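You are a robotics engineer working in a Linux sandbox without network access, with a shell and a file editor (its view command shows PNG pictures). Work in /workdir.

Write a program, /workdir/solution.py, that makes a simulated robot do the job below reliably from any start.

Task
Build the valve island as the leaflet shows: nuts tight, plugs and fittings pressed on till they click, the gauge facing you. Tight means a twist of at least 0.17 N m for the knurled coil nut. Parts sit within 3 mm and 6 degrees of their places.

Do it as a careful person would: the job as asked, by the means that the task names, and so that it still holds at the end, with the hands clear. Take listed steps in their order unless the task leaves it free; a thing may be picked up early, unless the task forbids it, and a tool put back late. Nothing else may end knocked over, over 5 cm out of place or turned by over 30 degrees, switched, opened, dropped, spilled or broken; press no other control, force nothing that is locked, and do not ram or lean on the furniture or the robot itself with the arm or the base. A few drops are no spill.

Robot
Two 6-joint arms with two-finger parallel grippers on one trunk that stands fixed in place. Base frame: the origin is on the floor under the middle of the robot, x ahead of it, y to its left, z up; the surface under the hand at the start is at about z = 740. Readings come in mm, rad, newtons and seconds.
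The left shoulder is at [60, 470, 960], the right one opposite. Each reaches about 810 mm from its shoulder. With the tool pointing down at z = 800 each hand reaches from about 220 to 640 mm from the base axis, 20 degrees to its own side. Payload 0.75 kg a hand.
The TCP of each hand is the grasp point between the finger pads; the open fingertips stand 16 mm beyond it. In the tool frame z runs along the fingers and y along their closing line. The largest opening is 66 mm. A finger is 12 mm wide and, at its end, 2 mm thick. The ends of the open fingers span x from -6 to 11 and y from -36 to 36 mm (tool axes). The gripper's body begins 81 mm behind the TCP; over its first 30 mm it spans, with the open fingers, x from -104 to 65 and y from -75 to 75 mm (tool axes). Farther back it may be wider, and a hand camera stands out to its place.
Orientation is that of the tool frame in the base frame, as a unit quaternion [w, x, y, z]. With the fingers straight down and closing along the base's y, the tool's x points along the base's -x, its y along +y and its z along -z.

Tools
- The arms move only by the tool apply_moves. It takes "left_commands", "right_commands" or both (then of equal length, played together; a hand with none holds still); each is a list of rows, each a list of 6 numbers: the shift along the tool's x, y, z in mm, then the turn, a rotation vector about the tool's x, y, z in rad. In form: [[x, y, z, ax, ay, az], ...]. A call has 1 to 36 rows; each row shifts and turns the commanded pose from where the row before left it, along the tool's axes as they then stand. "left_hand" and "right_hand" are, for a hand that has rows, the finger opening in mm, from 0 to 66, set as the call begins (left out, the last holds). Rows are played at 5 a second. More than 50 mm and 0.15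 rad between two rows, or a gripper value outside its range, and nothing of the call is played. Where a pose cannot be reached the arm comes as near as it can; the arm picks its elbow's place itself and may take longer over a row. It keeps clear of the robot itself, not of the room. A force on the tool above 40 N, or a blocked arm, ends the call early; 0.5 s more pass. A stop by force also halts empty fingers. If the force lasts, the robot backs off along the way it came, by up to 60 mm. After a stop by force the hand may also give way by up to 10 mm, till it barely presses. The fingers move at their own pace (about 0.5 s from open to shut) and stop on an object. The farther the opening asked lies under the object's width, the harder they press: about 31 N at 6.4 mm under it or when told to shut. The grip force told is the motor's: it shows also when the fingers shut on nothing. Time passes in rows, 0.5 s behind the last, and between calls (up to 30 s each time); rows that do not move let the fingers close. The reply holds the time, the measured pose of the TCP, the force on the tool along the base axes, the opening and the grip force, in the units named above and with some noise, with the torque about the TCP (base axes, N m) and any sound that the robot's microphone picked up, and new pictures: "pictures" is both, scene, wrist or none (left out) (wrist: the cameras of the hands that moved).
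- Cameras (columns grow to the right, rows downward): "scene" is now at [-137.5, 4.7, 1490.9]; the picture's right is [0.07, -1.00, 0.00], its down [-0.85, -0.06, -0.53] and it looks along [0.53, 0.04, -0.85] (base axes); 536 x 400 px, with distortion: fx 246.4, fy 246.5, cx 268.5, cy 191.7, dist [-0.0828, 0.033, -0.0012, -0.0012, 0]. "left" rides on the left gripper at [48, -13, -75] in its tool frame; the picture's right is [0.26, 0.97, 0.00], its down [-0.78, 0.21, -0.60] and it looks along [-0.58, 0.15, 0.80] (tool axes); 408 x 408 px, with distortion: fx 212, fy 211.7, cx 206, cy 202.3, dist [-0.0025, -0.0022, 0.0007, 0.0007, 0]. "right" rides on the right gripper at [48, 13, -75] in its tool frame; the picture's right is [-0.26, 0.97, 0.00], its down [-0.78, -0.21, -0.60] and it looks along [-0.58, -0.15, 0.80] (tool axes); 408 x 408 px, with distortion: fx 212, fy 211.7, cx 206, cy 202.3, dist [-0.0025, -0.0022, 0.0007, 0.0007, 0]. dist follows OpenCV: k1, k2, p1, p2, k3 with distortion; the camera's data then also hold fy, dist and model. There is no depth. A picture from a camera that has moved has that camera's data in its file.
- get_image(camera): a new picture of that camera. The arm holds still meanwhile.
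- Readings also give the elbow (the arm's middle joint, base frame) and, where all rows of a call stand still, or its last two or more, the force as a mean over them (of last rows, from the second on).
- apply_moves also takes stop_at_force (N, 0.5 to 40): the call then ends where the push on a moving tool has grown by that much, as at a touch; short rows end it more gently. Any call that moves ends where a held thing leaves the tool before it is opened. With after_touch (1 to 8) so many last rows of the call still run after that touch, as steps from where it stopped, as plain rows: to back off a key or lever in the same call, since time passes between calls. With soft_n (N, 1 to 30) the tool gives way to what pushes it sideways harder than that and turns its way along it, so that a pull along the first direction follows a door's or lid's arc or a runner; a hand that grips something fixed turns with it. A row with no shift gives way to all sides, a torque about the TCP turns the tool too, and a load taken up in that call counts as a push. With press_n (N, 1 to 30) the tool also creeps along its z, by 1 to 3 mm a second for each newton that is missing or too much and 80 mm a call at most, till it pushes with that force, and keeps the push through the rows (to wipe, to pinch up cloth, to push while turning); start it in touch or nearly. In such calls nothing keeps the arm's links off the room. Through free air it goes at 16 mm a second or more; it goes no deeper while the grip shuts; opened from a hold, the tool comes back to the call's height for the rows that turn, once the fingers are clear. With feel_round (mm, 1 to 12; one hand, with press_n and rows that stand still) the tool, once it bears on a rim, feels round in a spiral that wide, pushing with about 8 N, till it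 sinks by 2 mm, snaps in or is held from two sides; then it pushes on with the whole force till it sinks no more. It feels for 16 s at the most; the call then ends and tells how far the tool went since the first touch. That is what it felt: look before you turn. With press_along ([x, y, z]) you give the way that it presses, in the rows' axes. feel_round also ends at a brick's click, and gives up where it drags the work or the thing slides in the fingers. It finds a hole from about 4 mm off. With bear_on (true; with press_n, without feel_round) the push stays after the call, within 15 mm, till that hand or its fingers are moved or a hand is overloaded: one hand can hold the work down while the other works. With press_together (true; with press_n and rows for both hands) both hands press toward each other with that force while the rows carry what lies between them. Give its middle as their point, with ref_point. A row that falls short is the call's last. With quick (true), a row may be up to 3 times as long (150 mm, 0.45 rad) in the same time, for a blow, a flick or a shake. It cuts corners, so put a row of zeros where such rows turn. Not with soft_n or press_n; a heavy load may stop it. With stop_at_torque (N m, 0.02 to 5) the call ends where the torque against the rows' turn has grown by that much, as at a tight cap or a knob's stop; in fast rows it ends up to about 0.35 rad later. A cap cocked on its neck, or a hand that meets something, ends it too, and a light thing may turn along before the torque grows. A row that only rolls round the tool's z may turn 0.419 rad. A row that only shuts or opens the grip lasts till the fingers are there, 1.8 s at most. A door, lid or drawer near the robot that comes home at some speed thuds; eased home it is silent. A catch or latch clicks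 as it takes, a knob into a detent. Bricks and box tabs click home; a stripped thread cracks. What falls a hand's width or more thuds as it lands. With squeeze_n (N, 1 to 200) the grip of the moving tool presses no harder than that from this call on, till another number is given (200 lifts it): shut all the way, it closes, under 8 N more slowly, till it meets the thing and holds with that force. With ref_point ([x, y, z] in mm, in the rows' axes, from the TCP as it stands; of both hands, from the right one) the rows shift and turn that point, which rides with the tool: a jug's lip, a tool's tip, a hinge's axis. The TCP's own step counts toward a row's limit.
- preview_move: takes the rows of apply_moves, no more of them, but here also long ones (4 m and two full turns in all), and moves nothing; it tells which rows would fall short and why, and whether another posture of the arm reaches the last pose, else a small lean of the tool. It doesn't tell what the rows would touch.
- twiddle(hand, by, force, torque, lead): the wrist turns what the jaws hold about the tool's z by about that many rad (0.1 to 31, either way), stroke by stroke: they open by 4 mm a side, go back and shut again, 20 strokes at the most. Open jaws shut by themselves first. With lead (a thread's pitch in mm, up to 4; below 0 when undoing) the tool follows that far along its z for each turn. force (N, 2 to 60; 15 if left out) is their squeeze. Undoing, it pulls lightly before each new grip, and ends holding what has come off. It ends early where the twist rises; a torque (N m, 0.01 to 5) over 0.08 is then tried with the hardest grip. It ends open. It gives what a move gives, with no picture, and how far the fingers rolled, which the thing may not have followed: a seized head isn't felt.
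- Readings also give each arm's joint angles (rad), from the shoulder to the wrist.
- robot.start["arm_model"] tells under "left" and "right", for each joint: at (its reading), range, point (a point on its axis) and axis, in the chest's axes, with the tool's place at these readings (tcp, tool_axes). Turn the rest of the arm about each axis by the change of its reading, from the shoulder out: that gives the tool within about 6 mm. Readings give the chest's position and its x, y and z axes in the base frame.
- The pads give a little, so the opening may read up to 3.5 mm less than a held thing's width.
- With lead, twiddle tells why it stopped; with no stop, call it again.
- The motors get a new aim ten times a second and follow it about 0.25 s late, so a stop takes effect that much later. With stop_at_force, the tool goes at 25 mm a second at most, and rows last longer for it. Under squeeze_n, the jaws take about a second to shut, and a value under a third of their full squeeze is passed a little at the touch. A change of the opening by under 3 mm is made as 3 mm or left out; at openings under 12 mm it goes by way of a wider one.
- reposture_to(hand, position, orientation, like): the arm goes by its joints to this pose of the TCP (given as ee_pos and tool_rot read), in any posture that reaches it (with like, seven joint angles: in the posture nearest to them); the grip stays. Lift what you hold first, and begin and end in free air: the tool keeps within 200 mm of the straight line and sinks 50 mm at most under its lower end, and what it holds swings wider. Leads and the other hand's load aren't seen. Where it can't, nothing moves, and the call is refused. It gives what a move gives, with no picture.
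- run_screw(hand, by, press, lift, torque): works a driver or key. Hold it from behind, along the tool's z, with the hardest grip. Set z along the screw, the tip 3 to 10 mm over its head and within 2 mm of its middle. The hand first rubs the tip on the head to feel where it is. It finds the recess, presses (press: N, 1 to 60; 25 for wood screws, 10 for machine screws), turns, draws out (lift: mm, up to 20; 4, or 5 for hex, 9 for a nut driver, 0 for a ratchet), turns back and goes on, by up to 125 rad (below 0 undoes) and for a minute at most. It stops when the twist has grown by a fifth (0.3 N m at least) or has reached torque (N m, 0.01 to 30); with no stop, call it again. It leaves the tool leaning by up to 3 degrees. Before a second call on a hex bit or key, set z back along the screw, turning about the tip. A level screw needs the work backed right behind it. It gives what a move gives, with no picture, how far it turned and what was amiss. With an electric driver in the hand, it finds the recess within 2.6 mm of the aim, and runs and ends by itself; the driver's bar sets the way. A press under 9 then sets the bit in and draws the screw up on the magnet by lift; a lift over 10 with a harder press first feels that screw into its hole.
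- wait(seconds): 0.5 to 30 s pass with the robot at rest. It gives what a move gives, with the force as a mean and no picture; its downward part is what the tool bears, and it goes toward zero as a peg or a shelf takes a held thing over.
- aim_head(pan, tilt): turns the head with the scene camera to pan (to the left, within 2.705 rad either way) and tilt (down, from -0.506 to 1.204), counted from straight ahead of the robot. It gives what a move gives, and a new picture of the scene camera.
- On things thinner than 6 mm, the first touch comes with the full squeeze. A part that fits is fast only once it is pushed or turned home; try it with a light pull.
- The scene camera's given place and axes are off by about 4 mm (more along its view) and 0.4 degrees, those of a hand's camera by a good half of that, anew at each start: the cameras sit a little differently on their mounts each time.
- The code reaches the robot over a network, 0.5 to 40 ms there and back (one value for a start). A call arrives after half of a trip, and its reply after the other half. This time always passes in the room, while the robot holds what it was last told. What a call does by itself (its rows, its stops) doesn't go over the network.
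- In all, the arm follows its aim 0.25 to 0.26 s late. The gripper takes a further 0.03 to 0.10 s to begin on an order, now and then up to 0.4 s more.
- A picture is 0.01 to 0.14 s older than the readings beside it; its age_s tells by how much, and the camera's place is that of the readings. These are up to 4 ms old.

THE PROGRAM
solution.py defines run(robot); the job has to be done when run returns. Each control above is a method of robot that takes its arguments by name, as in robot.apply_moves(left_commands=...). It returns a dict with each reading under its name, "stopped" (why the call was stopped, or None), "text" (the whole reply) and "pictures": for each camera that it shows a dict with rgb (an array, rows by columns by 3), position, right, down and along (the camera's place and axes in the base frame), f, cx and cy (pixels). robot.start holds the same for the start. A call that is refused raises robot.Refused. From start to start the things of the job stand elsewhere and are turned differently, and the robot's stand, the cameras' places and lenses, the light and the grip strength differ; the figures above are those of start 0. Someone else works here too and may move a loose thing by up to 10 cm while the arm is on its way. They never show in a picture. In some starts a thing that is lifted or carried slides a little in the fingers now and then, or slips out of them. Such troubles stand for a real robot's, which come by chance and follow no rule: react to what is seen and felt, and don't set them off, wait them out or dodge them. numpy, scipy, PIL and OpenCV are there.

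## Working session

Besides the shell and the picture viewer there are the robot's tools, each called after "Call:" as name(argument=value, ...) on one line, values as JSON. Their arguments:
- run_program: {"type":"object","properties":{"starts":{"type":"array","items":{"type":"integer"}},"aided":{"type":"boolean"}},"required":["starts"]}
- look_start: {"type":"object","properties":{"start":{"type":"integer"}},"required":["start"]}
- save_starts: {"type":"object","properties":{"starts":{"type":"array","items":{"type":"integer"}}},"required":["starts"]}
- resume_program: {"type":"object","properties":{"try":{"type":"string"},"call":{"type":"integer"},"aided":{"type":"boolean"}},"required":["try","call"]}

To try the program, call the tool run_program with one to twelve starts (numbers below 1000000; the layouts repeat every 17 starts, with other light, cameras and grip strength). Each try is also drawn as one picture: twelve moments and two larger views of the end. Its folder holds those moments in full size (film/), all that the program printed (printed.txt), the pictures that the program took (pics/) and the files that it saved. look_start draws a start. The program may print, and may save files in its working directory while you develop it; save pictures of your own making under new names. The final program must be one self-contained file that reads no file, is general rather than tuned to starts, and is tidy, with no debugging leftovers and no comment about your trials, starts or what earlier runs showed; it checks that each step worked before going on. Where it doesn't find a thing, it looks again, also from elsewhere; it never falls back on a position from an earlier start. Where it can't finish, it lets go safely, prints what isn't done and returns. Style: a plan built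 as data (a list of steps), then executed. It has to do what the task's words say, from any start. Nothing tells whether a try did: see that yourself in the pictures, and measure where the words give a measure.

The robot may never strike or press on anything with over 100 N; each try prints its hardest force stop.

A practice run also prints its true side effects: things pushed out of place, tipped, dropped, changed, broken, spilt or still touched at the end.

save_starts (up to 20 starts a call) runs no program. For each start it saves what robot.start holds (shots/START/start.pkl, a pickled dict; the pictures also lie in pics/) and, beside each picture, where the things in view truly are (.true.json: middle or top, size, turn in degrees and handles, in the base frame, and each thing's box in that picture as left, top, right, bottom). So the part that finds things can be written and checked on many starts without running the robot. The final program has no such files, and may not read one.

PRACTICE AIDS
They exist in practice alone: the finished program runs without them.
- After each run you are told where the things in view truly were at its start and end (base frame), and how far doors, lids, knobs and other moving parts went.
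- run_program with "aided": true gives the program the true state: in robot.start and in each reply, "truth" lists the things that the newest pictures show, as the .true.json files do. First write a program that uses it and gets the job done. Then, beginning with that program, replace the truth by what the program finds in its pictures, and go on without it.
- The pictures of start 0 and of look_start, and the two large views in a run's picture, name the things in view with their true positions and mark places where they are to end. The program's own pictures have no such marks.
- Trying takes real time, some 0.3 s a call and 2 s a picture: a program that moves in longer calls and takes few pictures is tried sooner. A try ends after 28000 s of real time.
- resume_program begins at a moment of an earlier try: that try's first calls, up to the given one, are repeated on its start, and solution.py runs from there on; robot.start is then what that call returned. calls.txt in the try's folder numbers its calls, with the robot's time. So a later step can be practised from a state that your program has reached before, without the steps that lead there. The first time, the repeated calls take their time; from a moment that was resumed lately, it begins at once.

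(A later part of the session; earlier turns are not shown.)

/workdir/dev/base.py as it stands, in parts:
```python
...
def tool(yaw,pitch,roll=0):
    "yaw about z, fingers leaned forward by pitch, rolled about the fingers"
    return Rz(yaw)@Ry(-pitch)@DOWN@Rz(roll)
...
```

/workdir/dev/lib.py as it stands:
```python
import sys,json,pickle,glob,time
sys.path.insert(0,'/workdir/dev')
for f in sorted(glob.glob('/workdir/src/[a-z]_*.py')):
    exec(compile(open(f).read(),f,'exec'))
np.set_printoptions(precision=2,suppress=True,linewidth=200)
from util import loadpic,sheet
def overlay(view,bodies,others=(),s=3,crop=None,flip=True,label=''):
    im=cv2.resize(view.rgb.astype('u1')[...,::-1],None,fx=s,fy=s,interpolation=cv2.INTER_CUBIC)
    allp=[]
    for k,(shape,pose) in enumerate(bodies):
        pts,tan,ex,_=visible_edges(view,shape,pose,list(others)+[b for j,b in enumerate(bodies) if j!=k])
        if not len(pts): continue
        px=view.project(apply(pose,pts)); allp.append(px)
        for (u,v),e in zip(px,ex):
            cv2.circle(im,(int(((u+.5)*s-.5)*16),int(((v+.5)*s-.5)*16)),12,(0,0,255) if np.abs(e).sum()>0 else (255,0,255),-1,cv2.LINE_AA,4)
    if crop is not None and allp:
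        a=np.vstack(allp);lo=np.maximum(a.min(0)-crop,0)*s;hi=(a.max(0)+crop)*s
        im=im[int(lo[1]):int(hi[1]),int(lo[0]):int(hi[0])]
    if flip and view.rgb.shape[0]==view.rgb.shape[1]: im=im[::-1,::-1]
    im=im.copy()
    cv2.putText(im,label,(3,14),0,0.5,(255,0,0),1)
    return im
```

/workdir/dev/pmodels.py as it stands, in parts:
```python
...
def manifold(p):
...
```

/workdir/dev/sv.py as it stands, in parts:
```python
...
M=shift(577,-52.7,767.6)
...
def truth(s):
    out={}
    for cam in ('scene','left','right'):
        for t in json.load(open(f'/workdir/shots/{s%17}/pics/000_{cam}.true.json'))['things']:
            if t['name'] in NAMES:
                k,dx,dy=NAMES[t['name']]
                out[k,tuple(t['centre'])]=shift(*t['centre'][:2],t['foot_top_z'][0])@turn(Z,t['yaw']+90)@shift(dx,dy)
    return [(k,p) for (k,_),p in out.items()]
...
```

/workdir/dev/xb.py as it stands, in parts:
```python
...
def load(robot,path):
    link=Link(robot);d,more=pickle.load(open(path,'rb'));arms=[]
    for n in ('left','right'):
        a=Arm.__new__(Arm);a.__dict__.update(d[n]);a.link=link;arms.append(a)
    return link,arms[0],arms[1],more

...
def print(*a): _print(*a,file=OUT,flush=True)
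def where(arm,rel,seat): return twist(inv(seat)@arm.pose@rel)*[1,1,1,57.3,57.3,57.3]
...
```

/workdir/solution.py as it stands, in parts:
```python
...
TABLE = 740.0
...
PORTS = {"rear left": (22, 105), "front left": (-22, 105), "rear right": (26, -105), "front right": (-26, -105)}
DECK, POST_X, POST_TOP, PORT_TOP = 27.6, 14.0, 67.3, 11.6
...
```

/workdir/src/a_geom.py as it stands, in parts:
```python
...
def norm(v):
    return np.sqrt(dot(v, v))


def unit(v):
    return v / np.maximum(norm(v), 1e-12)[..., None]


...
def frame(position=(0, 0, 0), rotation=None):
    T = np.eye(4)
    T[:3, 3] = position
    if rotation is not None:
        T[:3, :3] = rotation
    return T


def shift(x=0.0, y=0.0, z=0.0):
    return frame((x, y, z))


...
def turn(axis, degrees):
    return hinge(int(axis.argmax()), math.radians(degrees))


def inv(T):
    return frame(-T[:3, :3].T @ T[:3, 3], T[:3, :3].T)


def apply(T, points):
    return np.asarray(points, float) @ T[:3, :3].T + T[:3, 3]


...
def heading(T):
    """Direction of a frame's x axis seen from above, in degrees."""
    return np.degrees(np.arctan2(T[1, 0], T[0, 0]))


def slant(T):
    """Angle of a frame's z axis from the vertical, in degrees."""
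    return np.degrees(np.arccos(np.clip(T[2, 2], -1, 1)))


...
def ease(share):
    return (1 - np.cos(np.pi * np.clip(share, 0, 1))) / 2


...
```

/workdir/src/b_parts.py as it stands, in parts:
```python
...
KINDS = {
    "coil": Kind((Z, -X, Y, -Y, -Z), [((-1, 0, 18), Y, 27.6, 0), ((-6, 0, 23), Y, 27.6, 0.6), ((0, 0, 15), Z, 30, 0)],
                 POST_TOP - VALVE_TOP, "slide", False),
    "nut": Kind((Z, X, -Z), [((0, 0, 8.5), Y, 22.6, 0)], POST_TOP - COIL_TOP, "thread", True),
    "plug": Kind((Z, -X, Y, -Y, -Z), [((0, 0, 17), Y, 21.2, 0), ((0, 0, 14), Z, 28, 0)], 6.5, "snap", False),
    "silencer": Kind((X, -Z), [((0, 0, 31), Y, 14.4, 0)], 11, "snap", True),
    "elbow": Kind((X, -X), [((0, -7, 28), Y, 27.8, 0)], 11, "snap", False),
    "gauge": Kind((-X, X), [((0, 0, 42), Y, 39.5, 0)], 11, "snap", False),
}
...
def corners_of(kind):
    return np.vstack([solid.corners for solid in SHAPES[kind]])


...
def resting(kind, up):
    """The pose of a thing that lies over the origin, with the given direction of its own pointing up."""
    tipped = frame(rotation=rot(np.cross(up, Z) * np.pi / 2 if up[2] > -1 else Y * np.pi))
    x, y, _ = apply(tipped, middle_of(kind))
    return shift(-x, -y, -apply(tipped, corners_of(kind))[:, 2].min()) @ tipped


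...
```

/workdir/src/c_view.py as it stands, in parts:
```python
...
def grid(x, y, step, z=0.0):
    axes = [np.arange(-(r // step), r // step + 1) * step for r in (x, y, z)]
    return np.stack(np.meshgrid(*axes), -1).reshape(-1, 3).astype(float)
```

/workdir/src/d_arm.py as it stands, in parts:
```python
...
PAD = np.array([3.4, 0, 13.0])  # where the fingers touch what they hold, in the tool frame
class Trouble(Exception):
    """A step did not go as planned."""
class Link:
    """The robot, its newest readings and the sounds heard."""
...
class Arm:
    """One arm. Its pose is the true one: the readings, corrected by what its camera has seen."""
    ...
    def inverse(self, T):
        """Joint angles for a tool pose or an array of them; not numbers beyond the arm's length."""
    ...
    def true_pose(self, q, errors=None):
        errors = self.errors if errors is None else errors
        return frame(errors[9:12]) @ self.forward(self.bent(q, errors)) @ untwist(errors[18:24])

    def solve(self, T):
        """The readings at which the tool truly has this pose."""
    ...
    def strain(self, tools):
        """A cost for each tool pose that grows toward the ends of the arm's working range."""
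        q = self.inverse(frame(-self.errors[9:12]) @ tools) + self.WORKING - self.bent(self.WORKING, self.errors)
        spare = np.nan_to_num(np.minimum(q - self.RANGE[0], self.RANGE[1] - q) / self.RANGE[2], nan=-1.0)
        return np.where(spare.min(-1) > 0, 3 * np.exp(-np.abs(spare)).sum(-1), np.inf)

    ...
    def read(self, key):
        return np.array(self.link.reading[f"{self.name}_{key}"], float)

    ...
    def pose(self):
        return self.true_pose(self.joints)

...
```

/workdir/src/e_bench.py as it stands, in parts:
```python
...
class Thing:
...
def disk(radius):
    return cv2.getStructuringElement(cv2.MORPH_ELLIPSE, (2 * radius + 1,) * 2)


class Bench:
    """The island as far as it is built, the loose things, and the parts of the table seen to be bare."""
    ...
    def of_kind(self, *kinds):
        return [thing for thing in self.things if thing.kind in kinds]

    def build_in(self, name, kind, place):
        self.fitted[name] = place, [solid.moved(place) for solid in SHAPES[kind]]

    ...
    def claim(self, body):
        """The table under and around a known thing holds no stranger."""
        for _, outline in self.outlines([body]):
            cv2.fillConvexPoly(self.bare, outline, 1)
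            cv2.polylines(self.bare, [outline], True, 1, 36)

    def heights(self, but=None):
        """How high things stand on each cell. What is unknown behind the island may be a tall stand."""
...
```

```bash
cd /workdir && cat > src/f_plan.py <<'E'


# ---------------------------------------------------------------- choosing grasps and ways

PLAY = 9.0  # how much wider than a part the fingers open
HOVER = 38.0  # the height over a grasp from which the hand looks at the part
REGRASP = 9.0  # the cost of setting a part down and taking it anew
DOWN = frame(rotation=np.diag([-1.0, 1, -1]))


def leaning(azimuth, lean, roll):
    """The tool pointing down, leaning toward an azimuth, rolled about its fingers (degrees)."""
    return turn(Z, azimuth) @ turn(Y, -lean) @ DOWN @ turn(Z, roll)


@functools.lru_cache(maxsize=None)
def hand_points(opening):
    """Points on the hand in the tool frame, and the grade of the margin that each needs."""
    points = []
    for side, share in itertools.product((1, -1), (0, 0.06, 0.12, 0.18, 0.25, 0.32, 0.42, 0.54, 0.68, 0.84, 1)):
        xs, ys = np.linspace(-1.5 - 23.1 * share, 8.4 + 14.6 * share, 3), np.linspace(6 * share, 1.7 + 27 * share, 3)
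        points += [(xs[i], side * (opening / 2 + ys[j]), 16.2 - 66.2 * share, share > 0.3)
                   for i, j in ((0, 0), (2, 0), (0, 2), (2, 2), (1, 2), (0, 1), (2, 1))[:7 if share > 0.3 else 5]]
    points += itertools.product((-22, 27), np.outer((1, -1), opening / 2 + np.array([7, 16, 26])).flat, (-56, -68), [1])
    points += itertools.product((-40, 0, 40), np.linspace(-75, 75, 9), [-81], [2])
    points += itertools.product((-40, 40), np.linspace(-75, 75, 9), [-111], [2])
    points += itertools.product([65], (-32, -11, 11, 32), (-78, -111), [2])
    points += itertools.product((-104, -83, -62), (-22, 0, 22), (-98, -135), [2])
    points += itertools.product((-45, 45), (-30, 0, 30), (-155, -200), [2])
    points = np.array(points, np.float32)
    return points[:, :3], points[:, 3].astype(int)


class Terrain:
    """The heights on the table, widened by margins of five grades."""

    SIDEWAYS, UPWARD = (1, 2, 4, 8, 16), np.array([0.5, 1.5, 3.5, 7, 14], np.float32)

    def __init__(self, heights):
        self.heights, maps = heights, [heights]
        for more in np.diff(self.SIDEWAYS, prepend=0):
            maps.append(cv2.dilate(maps[-1], disk(more)))
        self.maps = np.array(maps[1:]).reshape(len(self.SIDEWAYS), -1)

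    def room(self, tools, points, *gradings):
        """For each grading of the points and each tool pose: the least height left over."""
        x, y, z = np.float32(tools[:, :3]).transpose(1, 0, 2) @ np.float32(np.c_[points, np.ones(len(points))].T)
        i, j = (np.clip(v - corner + 0.5, 0, size - 1).astype(np.int32)
                for v, corner, size in zip((x, y), Bench.CORNER.tolist(), Bench.CELLS.tolist()))
        cells = i * int(Bench.CELLS[1]) + j
        return [(z - TABLE - self.maps[grades, cells] - self.UPWARD[grades]).min(1) for grades in gradings]

    def crowding(self, tools, opening):
        """A cost for each tool pose that grows as the hand comes near things."""
        points, grades = hand_points(opening)
        costs = [np.zeros(0)]
        for first in range(0, len(tools), 1000):
            least, fair, ample = self.room(tools[first:first + 1000], points, grades, grades + 1, grades + 2)
            costs.append(np.where(least < 0, np.inf, 4.0 * (fair < 0) + 1.0 * (ample < 0)))
        return np.concatenate(costs)

    def way(self, arm, goal, points):
        """Joint angles from where the arm is to a goal, in the lowest arc that keeps the points clear."""
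        start = arm.joints

        def arc(rise, count):
            u = np.arange(1, count + 1)[:, None] / count
            return start + ease(u) * (goal - start) - rise * np.sin(np.pi * u) * np.eye(6)[1]

        for rise in (0, 0.03, 0.06, 0.1, 0.15, 0.22, 0.3):
            tools = np.array([arm.true_pose(q) for q in (start, *arc(rise, 50))])
            tips = tools[:, :2, :3] @ PAD + tools[:, :2, 3]
            away = np.minimum(*(norm(tips - tips[end]) + 40 * norm(tools[:, :2, 1] - tools[end, :2, 1]) for end in (0, -1)))
            rooms = self.room(tools, points, *(np.full(len(points), grade) for grade in (1, 2, 3, 4)))
            if all((room[away > 2 * margin] > 0).all() for room, margin in zip(rooms, self.SIDEWAYS[1:])):
                break
        return arc(rise, int(np.abs(goal - start).max() / 0.11 + 30 * rise) + 5)

    def vantage(self, arms, point, distance, tilt, azimuth=0, rolls=(0, 180)):
        """An arm and a tool pose from which the camera sees a point beyond the fingertips."""
        best = np.inf, None, None
        for arm in arms:
            tools = np.array([leaning(*angles) for angles in itertools.product(range(-90, 91, 10), range(0, 61, 5), rolls)])
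            sights = tools[:, :3, :3] @ unit(arm.told_mount[:3, 2] + 0.8 * Z)
            tools[:, :3, 3] = point - distance * sights - tools[:, :3, :3] @ arm.told_mount[:3, 3]
            wanted = (turn(Z, azimuth) @ turn(Y, -tilt))[:3, :3] @ -Z
            cost = arm.strain(tools) + self.crowding(shift(z=-20) @ tools, 66) + 15 * norm(sights - wanted) ** 2
            if cost.min() < best[0]:
                best = cost.min(), arm, tools[cost.argmin()]
        if best[1] is None:
            raise Trouble("there is no place to look from")
        return best[1:]

    def sweep_of_hand(self, arms, pivot, opening):
        """For turning a nut about an upright pivot: the arm, the tool pose at azimuth zero, and the
        azimuths of the longest stroke that is free."""
        azimuths, best = np.arange(130, -131, -4), (0, None, None, None)
        turns = np.array([pivot @ turn(Z, a) for a in azimuths])
        for arm, lean, roll in itertools.product(arms, range(20, 58, 3), (0, 180)):
            grasp = leaning(0, lean, roll) @ frame(-PAD)
            cost = (np.maximum(arm.strain(turns @ grasp), arm.strain(shift(z=30) @ turns @ grasp))
                    + self.crowding(turns @ grasp, opening))
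            for first, count in itertools.product(range(len(azimuths)), range(6, 27, 2)):
                run = cost[first:first + count]
                worth = len(run) / (8 + run.max() + roll / 90)
                if worth > best[0]:
                    best = worth, arm, grasp, azimuths[first:first + count]
        if best[1] is None:
            raise Trouble("there is no room to turn the nut")
        return best[1:]


@functools.lru_cache(maxsize=None)
def grasps_of(kind):
    """All tool poses that grip a kind, in its frame; for each the part's width and the drawback."""
    found = []
    for (point, axis, width, drawback), side in itertools.product(KINDS[kind].grips, (1, -1)):
        level = frame(point, np.array([np.cross(side * axis, X), side * axis, X]).T)
        found += [(level @ turn(Y, angle) @ frame(-PAD), width, drawback) for angle in range(0, 360, 4)]
    return [np.array(column) for column in zip(*found)]


def same_as(kind, pose):
    """The poses that a thing cannot be told from."""
    return np.array([pose @ turn(Z, a) for a in (range(0, 360, 10) if KINDS[kind].round else [0])])


# One carry: the arm, the part's pose as it is taken, the tool's pose on it, its width there, the
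# pose to which it goes, and whether that is its seat.
Carry = namedtuple("Carry", "cost arm start grasp width goal home")


class Route:
    """The cheapest way to bring a thing to its seat: in one carry, or by way of the table."""

    def __init__(self, bench, arms, thing, seat):
        self.arms, self.thing, self.kind = arms, thing, KINDS[thing.kind]
        self.terrain, self.seats = Terrain(bench.heights(but=thing)), same_as(thing.kind, seat)

    def cost(self, arm, grasps, widths, poses, lift=HOVER):
        """For each grasp (rows) and each pose of the part (columns): the cost of holding it so."""
        askew, steep = (grasps[:, :3, axis] @ poses[:, 2, :3].T for axis in (1, 2))
        pairs = np.nonzero((np.abs(askew) < 0.3) & (steep < -0.35))
        tools = poses[pairs[1]] @ grasps[pairs[0]]
        value = np.maximum(arm.strain(tools), arm.strain(shift(z=lift) @ tools))
        value += 10 * np.abs(askew[pairs]) + 1.5 * (1 + steep[pairs])
        for width in np.unique(widths):
            some = np.isfinite(value) & (widths[pairs[0]] == width)
            value[some] += self.terrain.crowding(tools[some], width + PLAY)
        cost = np.full(steep.shape, np.inf)
        cost[pairs] = value
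        return cost

    def seating(self, arm, grasps, widths):
        """The cost of each grasp at each seat; a nut needs room for its first turn."""
        cost = self.cost(arm, grasps, widths, self.seats, self.kind.mouth + 28)
        return 1.5 * (np.maximum(cost, np.roll(cost, 4, axis=1)) if self.kind.joint == "thread" else cost)

    @functools.cached_property
    def spots(self):
        """Poses on bare table between the arms at which the part can be set down, and their drawbacks."""
        room = cv2.distanceTransform(np.uint8(self.terrain.heights == 0), cv2.DIST_L2, 3)
        needed = np.ptp(corners_of(self.thing.kind), axis=0).max() / 2 + 12
        places = np.int32(grid(120, 200, 10)[:, :2] + (410, 0))
        free = room[tuple((places - Bench.CORNER).T)]
        chosen = []
        for i in np.argsort(norm((places - (420, 0)) * (0.6, 1)) - 2 * np.minimum(free, needed + 25)):
            if free[i] > needed and len(chosen) < 10 and all(norm(places[i] - places[k]) > 35 for k in chosen):
                chosen.append(i)
        if not chosen:
            raise Trouble("there is no free place on the table")
        rests = self.kind.rests[:1] if slant(self.thing.pose) < 30 else self.kind.rests
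        spots = [(shift(*places[i], TABLE) @ turn(Z, a) @ resting(self.thing.kind, up),
                  max(needed + 25 - free[i], 0) / 12 + 2 * (number > 0))
                 for i in chosen for a in range(0, 360, 15) for number, up in enumerate(rests)]
        return [np.array(column) for column in zip(*spots)]

    @functools.cached_property
    def remaining(self):
        """For each spot, the cost of getting on from there to the seat."""
        (grasps, widths, drawbacks), (spots, awkward) = grasps_of(self.thing.kind), self.spots
        table = np.vstack([self.cost(arm, grasps, widths, spots) for arm in self.arms])
        onward = direct = np.concatenate([self.seating(arm, grasps, widths).min(1) for arm in self.arms])
        for _ in range(5):
            remaining = (table + (onward + np.tile(drawbacks, 2))[:, None]).min(0) + REGRASP + awkward
            onward = np.minimum(direct, (table + remaining).min(1))
        return remaining

    def offer(self, arm, starts, grasps, widths, spent, home):
        """The best carry with any of these grasps, to the seat or to the table."""
        goals = self.seats if home else self.spots[0]
        rows = np.flatnonzero(np.isfinite(spent))
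        if not len(rows):
            return Carry(np.inf, arm, None, None, None, None, home)
        if home:
            cost = self.seating(arm, grasps[rows], widths[rows])
        else:
            cost = self.cost(arm, grasps[rows], widths[rows], goals) + np.minimum(self.remaining, 100)
        cost += spent[rows, None]
        row, column = np.unravel_index(cost.argmin(), cost.shape)
        return Carry(cost[row, column], arm, starts[rows[row]], grasps[rows[row]], widths[rows[row]], goals[column], home)

    def first_carry(self, home):
        """The best carry that starts from where the thing lies."""
        (grasps, widths, drawbacks), starts = grasps_of(self.thing.kind), same_as(self.thing.kind, self.thing.pose)
        offers = []
        for arm in self.arms:
            taking = self.cost(arm, grasps, widths, starts)
            offers.append(self.offer(arm, starts[taking.argmin(1)], grasps, widths, taking.min(1) + drawbacks, home))
        return min(offers, key=lambda carry: carry.cost)

    def carry_on(self, arm, held, width, home):
        """The best end of a carry for a part that sits in the fingers at this pose."""
        return self.offer(arm, [None], inv(held)[None], np.array([width]), np.zeros(1), home)


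def choose_carry(routes):
    """The route, among those of parts of one kind, that starts best, and its first carry."""
    offers = [(route.first_carry(True), route) for route in routes]
    if min(carry.cost for carry, _ in offers) > REGRASP + 5:
        for route in sorted(routes, key=lambda route: route.thing.pose[0, 3]):
            offers.append((route.first_carry(False), route))
            if np.isfinite(offers[-1][0].cost):
                break
    carry, route = min(offers, key=lambda offer: offer[0].cost)
    if carry.cost > 100:
        raise Trouble(f"no hand can bring the {route.thing.kind} to its place")
    return route, carry
E
cat > src/h_run.py <<'E'


# ---------------------------------------------------------------- the plan

# A step acts on a named part of some kind, whose place is given on another part or on the manifold.
Step = namedtuple("Step", "action name kind base place")


def leaflet():
    """The steps of the leaflet, in its order."""
    plan = [Step("fit", f"{colour} valve", f"{colour} valve", None, shift(POST_X, y)) for colour, y in STATIONS.items()]
    plan += [Step("fit", f"{colour} coil", "coil", f"{colour} valve", shift(z=VALVE_TOP)) for colour in STATIONS]
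    plan += [Step(action, f"{colour} nut", "nut", f"{colour} valve", shift(z=COIL_TOP))
             for colour in STATIONS for action in ("fit", "tighten")]
    plan += [Step("fit", f"{colour} plug", "plug", f"{colour} coil", shift(TAB_X - POST_X + 0.5, 0, LEDGE_TOP - VALVE_TOP - 0.4))
             for colour in STATIONS]
    plan += [Step("fit", f"{port} {kind}", kind, None, shift(*PORTS[port], PORT_TOP - 11))
             for port, kind in (("rear left", "silencer"), ("front left", "silencer"),
                                ("front right", "elbow"), ("rear right", "gauge"))]
    return plan


def run(robot):
    plan, worker = leaflet(), Worker(robot)
    try:
        worker.survey(["block"] + [step.kind for step in plan if step.action == "fit"])
        while plan:
            worker.carry_out(plan[0])
            plan.pop(0)
    except Trouble as trouble:
        print(f"Stopped: {trouble}.")
        print("Not done: " + ", ".join(f"{step.action} {step.name}" for step in plan) + ".")
    else:
        print("The valve island is built.")
    worker.retire()
E
cat > tmp/p.py <<'E'
exec(open('/workdir/dev/sv.py').read())
def note(*a): pass
class Rb: pass
Rb.start=pickle.load(open('shots/0/start.pkl','rb'));link=Link(Rb);arms=[Arm(link,n) for n in ('left','right')]
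def desc(T):
    z=T[:3,2];return f"az{np.degrees(np.arctan2(z[1],z[0])):.0f}/lean{np.degrees(np.arccos(-z[2])):.0f}/{'cam-low' if T[2,0]<0 else 'cam-high'}"
for s in ([int(a) for a in sys.argv[1:]] or range(17)):
    t0=time.time();b=Bench(M,[]);b.bare,th=pickle.load(open(f'tmp/bench{s if s<9 else 0}.pkl','rb'))
    if s>=9: b.bare[100:580,250:990]=1
    b.things=[Thing(k,p) for k,p in truth(s)]
    if s<9: b.things=[Thing(*t) for t in th]
    for t in b.things: b.claim(t.body)
    out=[]
    for st in leaflet():
        place=(b.fitted[st.base][0] if st.base else np.eye(4))@st.place;seat=M@place
        if st.action=='tighten':
            arm,g,az=Terrain(b.heights()).sweep_of_hand(arms,seat@shift(z=9),34) if 0 else (None,)*3
            f=b.fitted.pop(st.name);arm,g,az=Terrain(b.heights()).sweep_of_hand(arms,seat@shift(z=9),34);b.fitted[st.name]=f
            if len(sys.argv)>1: print('  tighten',arm.name,desc(g),az[0],az[-1])
            continue
        if not b.of_kind(st.kind): print('no',st.kind);continue
        th=None;n=0
        while True:
            try: r,c=choose_carry([Route(b,arms,t,seat) for t in ([th] if th else b.of_kind(st.kind))])
            except Trouble as e: print(s,st.name,e);th=b.of_kind(st.kind)[0];break
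            th=r.thing;n+=1
            if len(sys.argv)>1: print(' ',st.name,round(c.cost,1),c.arm.name,c.start[:2,3].round(),desc(c.start@c.grasp),apply(c.grasp,PAD),'->',c.home,c.goal[:2,3].round(),desc(c.goal@c.grasp),c.arm.solve(c.goal@c.grasp))
            if n==1: out.append(round(c.cost))
            th.pose=c.goal
            if c.home or n>4: break
        if n>1: out[-1]=f'{out[-1]}x{n}'
        b.things.remove(th);b.build_in(st.name,st.kind,place)
    print(s,*out,round(time.time()-t0,1),'s')
E
python tmp/p.py 0
```

```text
  blue valve 10.2 left [393. 103.] az2/lean42/cam-high [-30.   0.  20.] -> True [591.   2.] az0/lean42/cam-high [ 0.92  1.16  0.68 -0.72  0.94 -1.89]
  green valve 11.4 left [407. 233.] az164/lean6/cam-high [-5.  0. 17.] -> False [364.  30.] az180/lean6/cam-high [0.94 0.92 1.09 0.09 1.2  0.9 ]
  green valve 2.1 right [364.  30.] az0/lean38/cam-low [-5.  0. 17.] -> True [591. -53.] az0/lean38/cam-low [ 0.81  1.08  0.82 -0.63  0.86  1.14]
  red valve 10.5 left [391. 147.] az-180/lean2/cam-high [-5.  0. 17.] -> False [364.  30.] az180/lean2/cam-high [0.96 0.89 1.15 0.03 1.13 0.94]
  red valve 1.2 right [364.  30.] az0/lean26/cam-low [-5.  0. 17.] -> True [ 591. -108.] az0/lean26/cam-low [ 0.69  0.99  0.92 -0.36  0.91  0.87]
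  blue coil 4.9 left [486.  74.] az11/lean58/cam-low [-6.  0. 23.] -> True [591.   2.] az0/lean58/cam-low [ 0.93  1.15  0.75 -1.11  0.87  1.54]
  green coil 11.6 left [600. 133.] az-24/lean18/cam-low [-1.  0. 18.] -> False [435.  -4.] az-15/lean18/cam-low [ 0.97  0.96  1.02 -0.25  0.93  0.84]
  green coil 2.0 right [435.  -4.] az-15/lean38/cam-high [-1.  0. 18.] -> True [591. -53.] az0/lean38/cam-high [ 0.81  1.03  0.83 -0.61  0.89 -2.03]
  red coil 10.8 left [638. 266.] az31/lean18/cam-low [-1.  0. 18.] -> False [435.  -4.] az-15/lean18/cam-low [ 0.97  0.96  1.02 -0.25  0.93  0.84]
  red coil 1.2 right [435.  -4.] az-15/lean30/cam-low [-1.  0. 18.] -> True [ 591. -108.] az0/lean30/cam-low [ 0.7   0.92  0.97 -0.43  0.88  0.92]
  blue nut 5.1 right [ 445. -250.] az110/lean42/cam-low [0.  0.  8.5] -> True [591.   2.] az60/lean42/cam-low [ 0.65  1.03  0.78  0.42  0.68 -0.64]
  tighten left az0/lean50/cam-low -2 -78
  green nut 3.9 right [ 477. -314.] az-70/lean34/cam-low [0.  0.  8.5] -> True [591. -53.] az60/lean34/cam-low [ 0.59  0.95  0.87  0.35  0.8  -0.64]
  tighten right az0/lean47/cam-low 90 -10
  red nut 2.7 right [ 398. -220.] az130/lean22/cam-low [0.  0.  8.5] -> True [ 591. -108.] az50/lean22/cam-low [ 0.56  0.93  0.85  0.14  1.   -0.36]
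  tighten right az0/lean35/cam-low 86 -14
  blue plug 2.7 right [ 468. -203.] az-35/lean46/cam-high [ 0.  0. 17.] -> True [558.   2.] az0/lean46/cam-high [ 0.94  1.1   0.74 -0.8   0.94 -1.83]
  green plug 1.8 right [ 531. -313.] az-23/lean30/cam-low [ 0.  0. 17.] -> True [558. -53.] az0/lean30/cam-low [ 0.81  0.98  0.82 -0.44  1.01  0.99]
  red plug 1.3 right [ 503. -247.] az14/lean18/cam-low [ 0.  0. 17.] -> True [ 558. -108.] az0/lean18/cam-low [ 0.69  0.92  0.88 -0.22  1.1   0.77]
  rear left silencer 15.1 right [ 605. -250.] az91/lean46/cam-low [ 0.  0. 31.] -> False [483.   0.] az0/lean44/cam-high [ 1.1   1.    1.19 -1.    0.83 -1.39]
  rear left silencer 3.3 left [483.   0.] az0/lean48/cam-low [ 0.  0. 31.] -> True [599.  52.] az-70/lean42/cam-high [0.52 1.02 0.94 0.71 0.72 2.  ]
  front left silencer 4.8 right [ 631. -315.] az-38/lean50/cam-high [ 0.  0. 31.] -> True [555.  52.] az20/lean50/cam-high [ 0.94  1.12  0.81 -0.84  0.61 -1.99]
  front right elbow 1.8 right [ 657. -229.] az21/lean18/cam-low [ 0. -7. 28.] -> True [ 551. -158.] az0/lean18/cam-low [ 0.62  0.79  1.22 -0.23  0.88  0.75]
0 rear right gauge no hand can bring the gauge to its place
0 10 11x2 10x2 5 12x2 11x2 5 4 3 3 2 1 15x2 5 2 8.9 s
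```

```bash
cd /workdir && python - <<'E'
p='src/f_plan.py';s=open(p).read()
s=s.replace("PLAY = 9.0  # how much wider than a part the fingers open","PLAYS = 9.0, 6.5, 4.0  # how much wider than a part the fingers open, as there is room")
a=s.index("    def crowding(");b=s.index("    def way(")
s=s[:a]+'''    def crowding(self, tools, width):
        """A cost for each tool pose round a part of this width that grows as the hand comes near things."""
        points, grades = hand_points(width + PLAYS[0])
        cost = np.zeros(len(tools))
        for first in range(0, len(tools), 1000):
            rooms = self.room(tools[first:first + 1000], points, grades, grades + 1, grades + 2)
            cost[first:first + 1000] = (4, 3, 1) @ (np.array(rooms) < 0)
        tight = np.flatnonzero(cost > 7)
        cost[tight[self.room(tools[tight], *hand_points(width + PLAYS[-1]))[0] < 0]] = np.inf
        return cost

    def opening(self, tool, width):
        """How far the fingers can open round a part."""
        return width + next((play for play in PLAYS if self.room(tool[None], *hand_points(width + play))[0] > 0), PLAYS[-1])

'''+s[b:]
s=s.replace("self.crowding(shift(z=-20) @ tools, 66)","self.crowding(shift(z=-20) @ tools, 60)")
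s=s.replace("def sweep_of_hand(self, arms, pivot, opening):","def stroke(self, arms, pivot, width):").replace("self.crowding(turns @ grasp, opening))","self.crowding(turns @ grasp, width))")
s=s.replace("self.terrain.crowding(tools[some], width + PLAY)","self.terrain.crowding(tools[some], width)")
s=s.replace("level = frame(point, np.array([np.cross(side * axis, X), side * axis, X]).T)","level = frame(point, np.array([np.roll(axis, 2), side * axis, side * np.roll(axis, 1)]).T)")
open(p,'w').write(s)
p='src/b_parts.py';s=open(p).read()
s=s.replace("[((0, -7, 28), Y, 27.8, 0)]","[((0, -7, 28), Y, 27.8, 0), ((0, -3, 28), X, 14.4, 0.5)]").replace("[((0, 0, 42), Y, 39.5, 0)]","[((0, 0, 42), Y, 39.5, 0), ((0, 0, 42), X, 19, 0)]")
open(p,'w').write(s)
p='tmp/p.py';s=open(p).read()
s=s.replace("            arm,g,az=Terrain(b.heights()).sweep_of_hand(arms,seat@shift(z=9),34) if 0 else (None,)*3\n","").replace("sweep_of_hand(arms,seat@shift(z=9),34)","stroke(arms,seat@shift(z=9),25)")
open(p,'w').write(s)
E
python - <<'E'
exec(open('/workdir/dev/lib.py').read())
print({k:np.linalg.det(grasps_of(k)[0]).round(3).min() for k in KINDS})
E
python tmp/p.py; python tmp/p.py 3
```

```text
{'coil': np.float64(1.0), 'nut': np.float64(1.0), 'plug': np.float64(1.0), 'silencer': np.float64(1.0), 'elbow': np.float64(1.0), 'gauge': np.float64(1.0), 'blue valve': np.float64(1.0), 'green valve': np.float64(1.0), 'red valve': np.float64(1.0)}
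0 12 11x2 11x2 5 12x2 11x2 5 4 2 3 2 1 15x2 5 2 13 7.9 s
1 8 12x2 11x2 5 11x2 11x2 5 4 4 7 4 2 15x2 5 1 13 5.0 s
2 10 11x2 10x2 6 11x2 11x2 5 4 4 3 3 1 15x2 5 2 13 4.8 s
3 8 11x2 11x2 5 11x2 12x2 5 4 2 4 3 1 15x2 5 2 13 5.5 s
4 10 11x2 10x2 8 11x2 12x2 5 4 4 4 3 2 15x2 5 2 13 5.2 s
5 red coil no hand can bring the coil to its place
5 7 11x2 10x2 6 11x2 5 4 3 3 3 2 15x2 5 3 4 4.9 s
6 red coil no hand can bring the coil to its place
6 10 11x2 11x2 5 12x2 5 4 3 3 4 6 15x2 5 1 7 4.8 s
7 6 11x2 10x2 5 12x2 11x2 5 4 4 4 2 2 15x2 5 2 13 7.1 s
8 7 11x2 4 6 11x2 10x2 5 4 4 3 4 2 15x2 5 2 13 4.5 s
9 16x2 11x2 10x2 5 11x2 11x2 5 4 3 3 2 1 15x2 5 2 13 6.5 s
10 7 11x2 10x2 9 11x2 11x2 5 4 3 5 4 2 15x2 5 2 13 5.8 s
11 9 11x2 10x2 5 11x2 12x2 5 4 3 7 4 1 15x2 5 2 13 5.3 s
12 15x2 11x2 10x2 6 11x2 11x2 5 4 3 3 2 2 15x2 5 2 13 6.6 s
13 7 11x2 10x2 7 12x2 11x2 5 4 3 3 4 2 15x2 5 1 13 5.1 s
14 7 11x2 10x2 7 12x2 11x2 5 4 3 4 4 1 15x2 5 2 13 5.9 s
15 6 11x2 10x2 9 12x2 11x2 5 4 3 3 2 1 15x2 5 1 13 4.9 s
16 7 11x2 10x2 6 11x2 11x2 5 4 3 5 2 11 15x2 5 1 13 5.2 s
  blue valve 8.2 left [395.  20.] az-25/lean52/cam-low [-15.   0.  19.] -> True [591.   2.] az0/lean52/cam-low [ 0.93  1.19  0.71 -0.97  0.87  1.45]
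  green valve 11.2 left [479. 286.] az-142/lean4/cam-low [-5.  0. 17.] -> False [373.  12.] az-60/lean4/cam-low [ 0.97  0.92  1.08  0.01  1.07 -0.08]
  green valve 1.8 right [373.  12.] az120/lean40/cam-low [-5.  0. 17.] -> True [591. -53.] az0/lean40/cam-low [ 0.82  1.06  0.86 -0.69  0.83  1.2 ]
  red valve 10.6 left [420. 194.] az-62/lean1/cam-low [-5.  0. 17.] -> False [414.  30.] az0/lean0/cam-low [ 0.9   0.99  0.94 -0.    1.21  0.9 ]
  red valve 1.1 right [414.  30.] az0/lean28/cam-low [-5.  0. 17.] -> True [ 591. -108.] az0/lean28/cam-low [ 0.7   0.97  0.96 -0.41  0.87  0.91]
  blue coil 5.0 left [471. 119.] az17/lean56/cam-low [-6.  0. 23.] -> True [591.   2.] az0/lean56/cam-low [ 0.93  1.15  0.72 -1.04  0.87  1.48]
  green coil 11.3 left [562. 163.] az-9/lean8/cam-low [-1.  0. 18.] -> False [415.  30.] az0/lean8/cam-low [ 0.93  0.93  1.07 -0.13  1.07  0.99]
  green coil 2.0 right [415.  30.] az0/lean40/cam-high [-1.  0. 18.] -> True [591. -53.] az0/lean40/cam-high [ 0.82  1.02  0.87 -0.67  0.85 -1.97]
  red coil 11.6 left [704. 269.] az9/lean32/cam-low [-1.  0. 18.] -> False [455.  34.] az15/lean32/cam-low [ 1.02  0.97  1.09 -0.64  1.01  1.61]
  red coil 1.2 right [455.  34.] az15/lean28/cam-low [-1.  0. 18.] -> True [ 591. -108.] az0/lean28/cam-low [ 0.7   0.94  0.92 -0.39  0.93  0.88]
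  blue nut 4.8 right [ 484. -155.] az-40/lean44/cam-low [0.  0.  8.5] -> True [591.   2.] az60/lean44/cam-low [ 0.65  1.01  0.84  0.48  0.62 -0.7 ]
  tighten left az0/lean50/cam-low -2 -78
  green nut 4.0 right [ 404. -192.] az130/lean32/cam-low [0.  0.  8.5] -> True [591. -53.] az60/lean32/cam-low [ 0.59  0.98  0.81  0.31  0.87 -0.59]
  tighten right az0/lean47/cam-low 90 -10
  red nut 2.5 right [ 470. -318.] az110/lean24/cam-low [0.  0.  8.5] -> True [ 591. -108.] az50/lean24/cam-low [ 0.56  0.9   0.92  0.16  0.93 -0.38]
  tighten right az0/lean35/cam-low 86 -14
  blue plug 3.6 right [ 572. -268.] az-14/lean44/cam-high [ 0.  0. 17.] -> True [558.   2.] az0/lean44/cam-high [ 0.94  1.11  0.7  -0.75  0.97 -1.89]
  green plug 2.9 right [ 508. -238.] az6/lean28/cam-low [ 0.  0. 17.] -> True [558. -53.] az0/lean28/cam-low [ 0.8   1.01  0.77 -0.4   1.05  0.95]
  red plug 1.1 right [ 567. -356.] az35/lean16/cam-low [ 0.  0. 17.] -> True [ 558. -108.] az0/lean16/cam-low [ 0.69  0.95  0.82 -0.19  1.16  0.74]
  rear left silencer 15.1 right [ 636. -325.] az-52/lean48/cam-low [ 0.  0. 31.] -> False [483.   0.] az0/lean42/cam-high [ 1.09  0.99  1.18 -0.94  0.83 -1.44]
  rear left silencer 3.3 left [483.   0.] az0/lean46/cam-high [ 0.  0. 31.] -> True [599.  52.] az-70/lean44/cam-low [ 0.52  1.02  0.94  0.76  0.7  -1.18]
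  front left silencer 5.0 right [ 650. -256.] az-22/lean49/cam-high [ 0.  0. 31.] -> True [555.  52.] az20/lean48/cam-high [ 0.94  1.13  0.77 -0.76  0.64 -2.07]
  front right elbow 2.1 right [ 705. -268.] az-13/lean28/cam-high [ 0. -7. 28.] -> True [ 551. -158.] az0/lean28/cam-high [ 0.67  0.72  1.43 -0.49  0.66 -2.13]
  rear right gauge 12.8 right [ 687. -335.] az-12/lean24/cam-low [ 0.  0. 42.] -> True [ 603. -158.] az0/lean24/cam-low [ 0.6   0.89  1.   -0.29  0.92  0.74]
3 8 11x2 11x2 5 11x2 12x2 5 4 2 4 3 1 15x2 5 2 13 6.1 s
```

```bash
cd /workdir && cat > tmp/p2.py <<'E'
exec(open('/workdir/dev/sv.py').read())
def note(*a): pass
class Rb: pass
Rb.start=pickle.load(open('shots/0/start.pkl','rb'));link=Link(Rb);arms=[Arm(link,n) for n in ('left','right')]
for s in range(17):
    print(s,[(p[:2,3].round().tolist(),round(heading(p))) for k,p in truth(s) if k=='coil'])
for s in (5,6):
    b=Bench(M,[]);b.bare,th=pickle.load(open(f'tmp/bench{s}.pkl','rb'));b.things=[Thing(*t) for t in th if 'valve' not in t[0]]
    for t in b.of_kind('coil'):
        r=Route(b,arms,t,M);G,W,D=grasps_of('coil');c=r.cost(arms[0],G,W,t.pose[None]);print(s,t.pose[:3,3],heading(t.pose),c.min())
        if c.min()>50:
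          for lean in range(40,75,4):
            for roll in (0,180):
                T=t.pose@shift(-6,0,23)@leaning(0,lean,roll)@frame(-PAD);print('  ',lean,roll,arms[0].inverse(T),arms[0].strain(T[None]),r.terrain.crowding(T[None],27.6))
E
python tmp/p2.py
```

```text
0 [([637.0, 266.0], 32), ([486.0, 74.0], 12), ([599.0, 133.0], -23)]
1 [([489.0, 223.0], 10), ([671.0, 191.0], -33), ([580.0, 187.0], 18)]
2 [([542.0, 276.0], 0), ([620.0, 225.0], 15), ([647.0, 130.0], -12)]
3 [([704.0, 269.0], 8), ([471.0, 119.0], 16), ([562.0, 162.0], -10)]
4 [([606.0, 266.0], 1), ([523.0, 170.0], -12), ([638.0, 107.0], -6)]
5 [([505.0, 155.0], -4), ([588.0, 195.0], -8), ([670.0, 140.0], 29)]
6 [([638.0, 279.0], 29), ([653.0, 191.0], -21), ([683.0, 99.0], 5)]
7 [([643.0, 270.0], 18), ([627.0, 191.0], -4), ([503.0, 120.0], 20)]
8 [([570.0, 282.0], 14), ([500.0, 204.0], -30), ([628.0, 150.0], 13)]
9 [([593.0, 282.0], 2), ([610.0, 208.0], -8), ([611.0, 144.0], 3)]
10 [([661.0, 243.0], -25), ([651.0, 190.0], 17), ([547.0, 129.0], -21)]
11 [([641.0, 263.0], 16), ([690.0, 188.0], 8), ([550.0, 130.0], 26)]
12 [([603.0, 287.0], -13), ([531.0, 140.0], -7), ([612.0, 132.0], 0)]
13 [([684.0, 290.0], -5), ([602.0, 205.0], -4), ([600.0, 143.0], -23)]
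14 [([602.0, 267.0], 3), ([643.0, 193.0], -13), ([640.0, 109.0], -21)]
15 [([627.0, 256.0], -30), ([509.0, 84.0], -26), ([594.0, 117.0], -23)]
16 [([587.0, 284.0], 2), ([632.0, 202.0], -17), ([607.0, 111.0], -7)]
5 [588.38 194.89 739.67] -7.787499118083444 0.17476310367484993
5 [504.92 155.31 740.54] -3.74404791301595 0.15154028528201763
5 [669.62 139.67 739.21] 29.118211234634966 inf
   40 0 [0.69  nan  nan  nan  nan  nan] [inf] [1.]
   40 180 [0.7 nan nan nan nan nan] [inf] [1.]
   44 0 [0.7 nan nan nan nan nan] [inf] [4.]
   44 180 [0.71  nan  nan  nan  nan  nan] [inf] [inf]
   48 0 [0.72  nan  nan  nan  nan  nan] [inf] [4.]
   48 180 [0.73  nan  nan  nan  nan  nan] [inf] [inf]
   52 0 [0.73  nan  nan  nan  nan  nan] [inf] [inf]
   52 180 [0.74  nan  nan  nan  nan  nan] [inf] [inf]
   56 0 [0.75  nan  nan  nan  nan  nan] [inf] [inf]
   56 180 [0.75  nan  nan  nan  nan  nan] [inf] [inf]
   60 0 [0.76  nan  nan  nan  nan  nan] [inf] [inf]
   60 180 [0.77  nan  nan  nan  nan  nan] [inf] [inf]
   64 0 [0.77  nan  nan  nan  nan  nan] [inf] [inf]
   64 180 [0.78  nan  nan  nan  nan  nan] [inf] [inf]
   68 0 [0.78  nan  nan  nan  nan  nan] [inf] [inf]
   68 180 [0.79  nan  nan  nan  nan  nan] [inf] [inf]
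   72 0 [0.79  nan  nan  nan  nan  nan] [inf] [inf]
   72 180 [0.79  nan  nan  nan  nan  nan] [inf] [inf]
6 [654.64 191.19 738.63] -20.928121988009497 0.4279051978424546
6 [638.66 279.6  738.9 ] 28.939624388276634 0.2500343017809614
6 [684.06  99.03 738.83] 5.4194540825796835 inf
   40 0 [0.67  nan  nan  nan  nan  nan] [inf] [1.]
   40 180 [0.68  nan  nan  nan  nan  nan] [inf] [1.]
   44 0 [0.68  nan  nan  nan  nan  nan] [inf] [1.]
   44 180 [0.69  nan  nan  nan  nan  nan] [inf] [4.]
   48 0 [ 0.69  1.4   0.33 -0.74  0.9   1.11] [inf] [1.]
   48 180 [ 0.7   1.36  0.43 -0.77  0.86 -1.97] [inf] [4.]
   52 0 [ 0.71  1.33  0.5  -0.9   0.81  1.28] [inf] [inf]
   52 180 [ 0.71  1.32  0.54 -0.92  0.79 -1.82] [inf] [inf]
   56 0 [ 0.72  1.31  0.59 -1.05  0.76  1.43] [inf] [inf]
   56 180 [ 0.72  1.31  0.62 -1.07  0.76 -1.67] [inf] [inf]
   60 0 [ 0.73  1.3   0.65 -1.2   0.75  1.58] [inf] [inf]
   60 180 [ 0.73  1.3   0.67 -1.22  0.74 -1.53] [inf] [inf]
   64 0 [ 0.74  1.31  0.68 -1.35  0.75  1.72] [inf] [inf]
   64 180 [ 0.74  1.31  0.69 -1.36  0.75 -1.4 ] [inf] [inf]
   68 0 [ 0.74  1.32  0.7  -1.48  0.76  1.84] [inf] [inf]
   68 180 [ 0.75  1.33  0.71 -1.49  0.77 -1.28] [inf] [inf]
   72 0 [ 0.75  1.34  0.71 -1.6   0.79  1.95] [inf] [inf]
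   72 180 [ 0.75  1.36  0.71 -1.61  0.8  -1.18] [inf] [inf]
```

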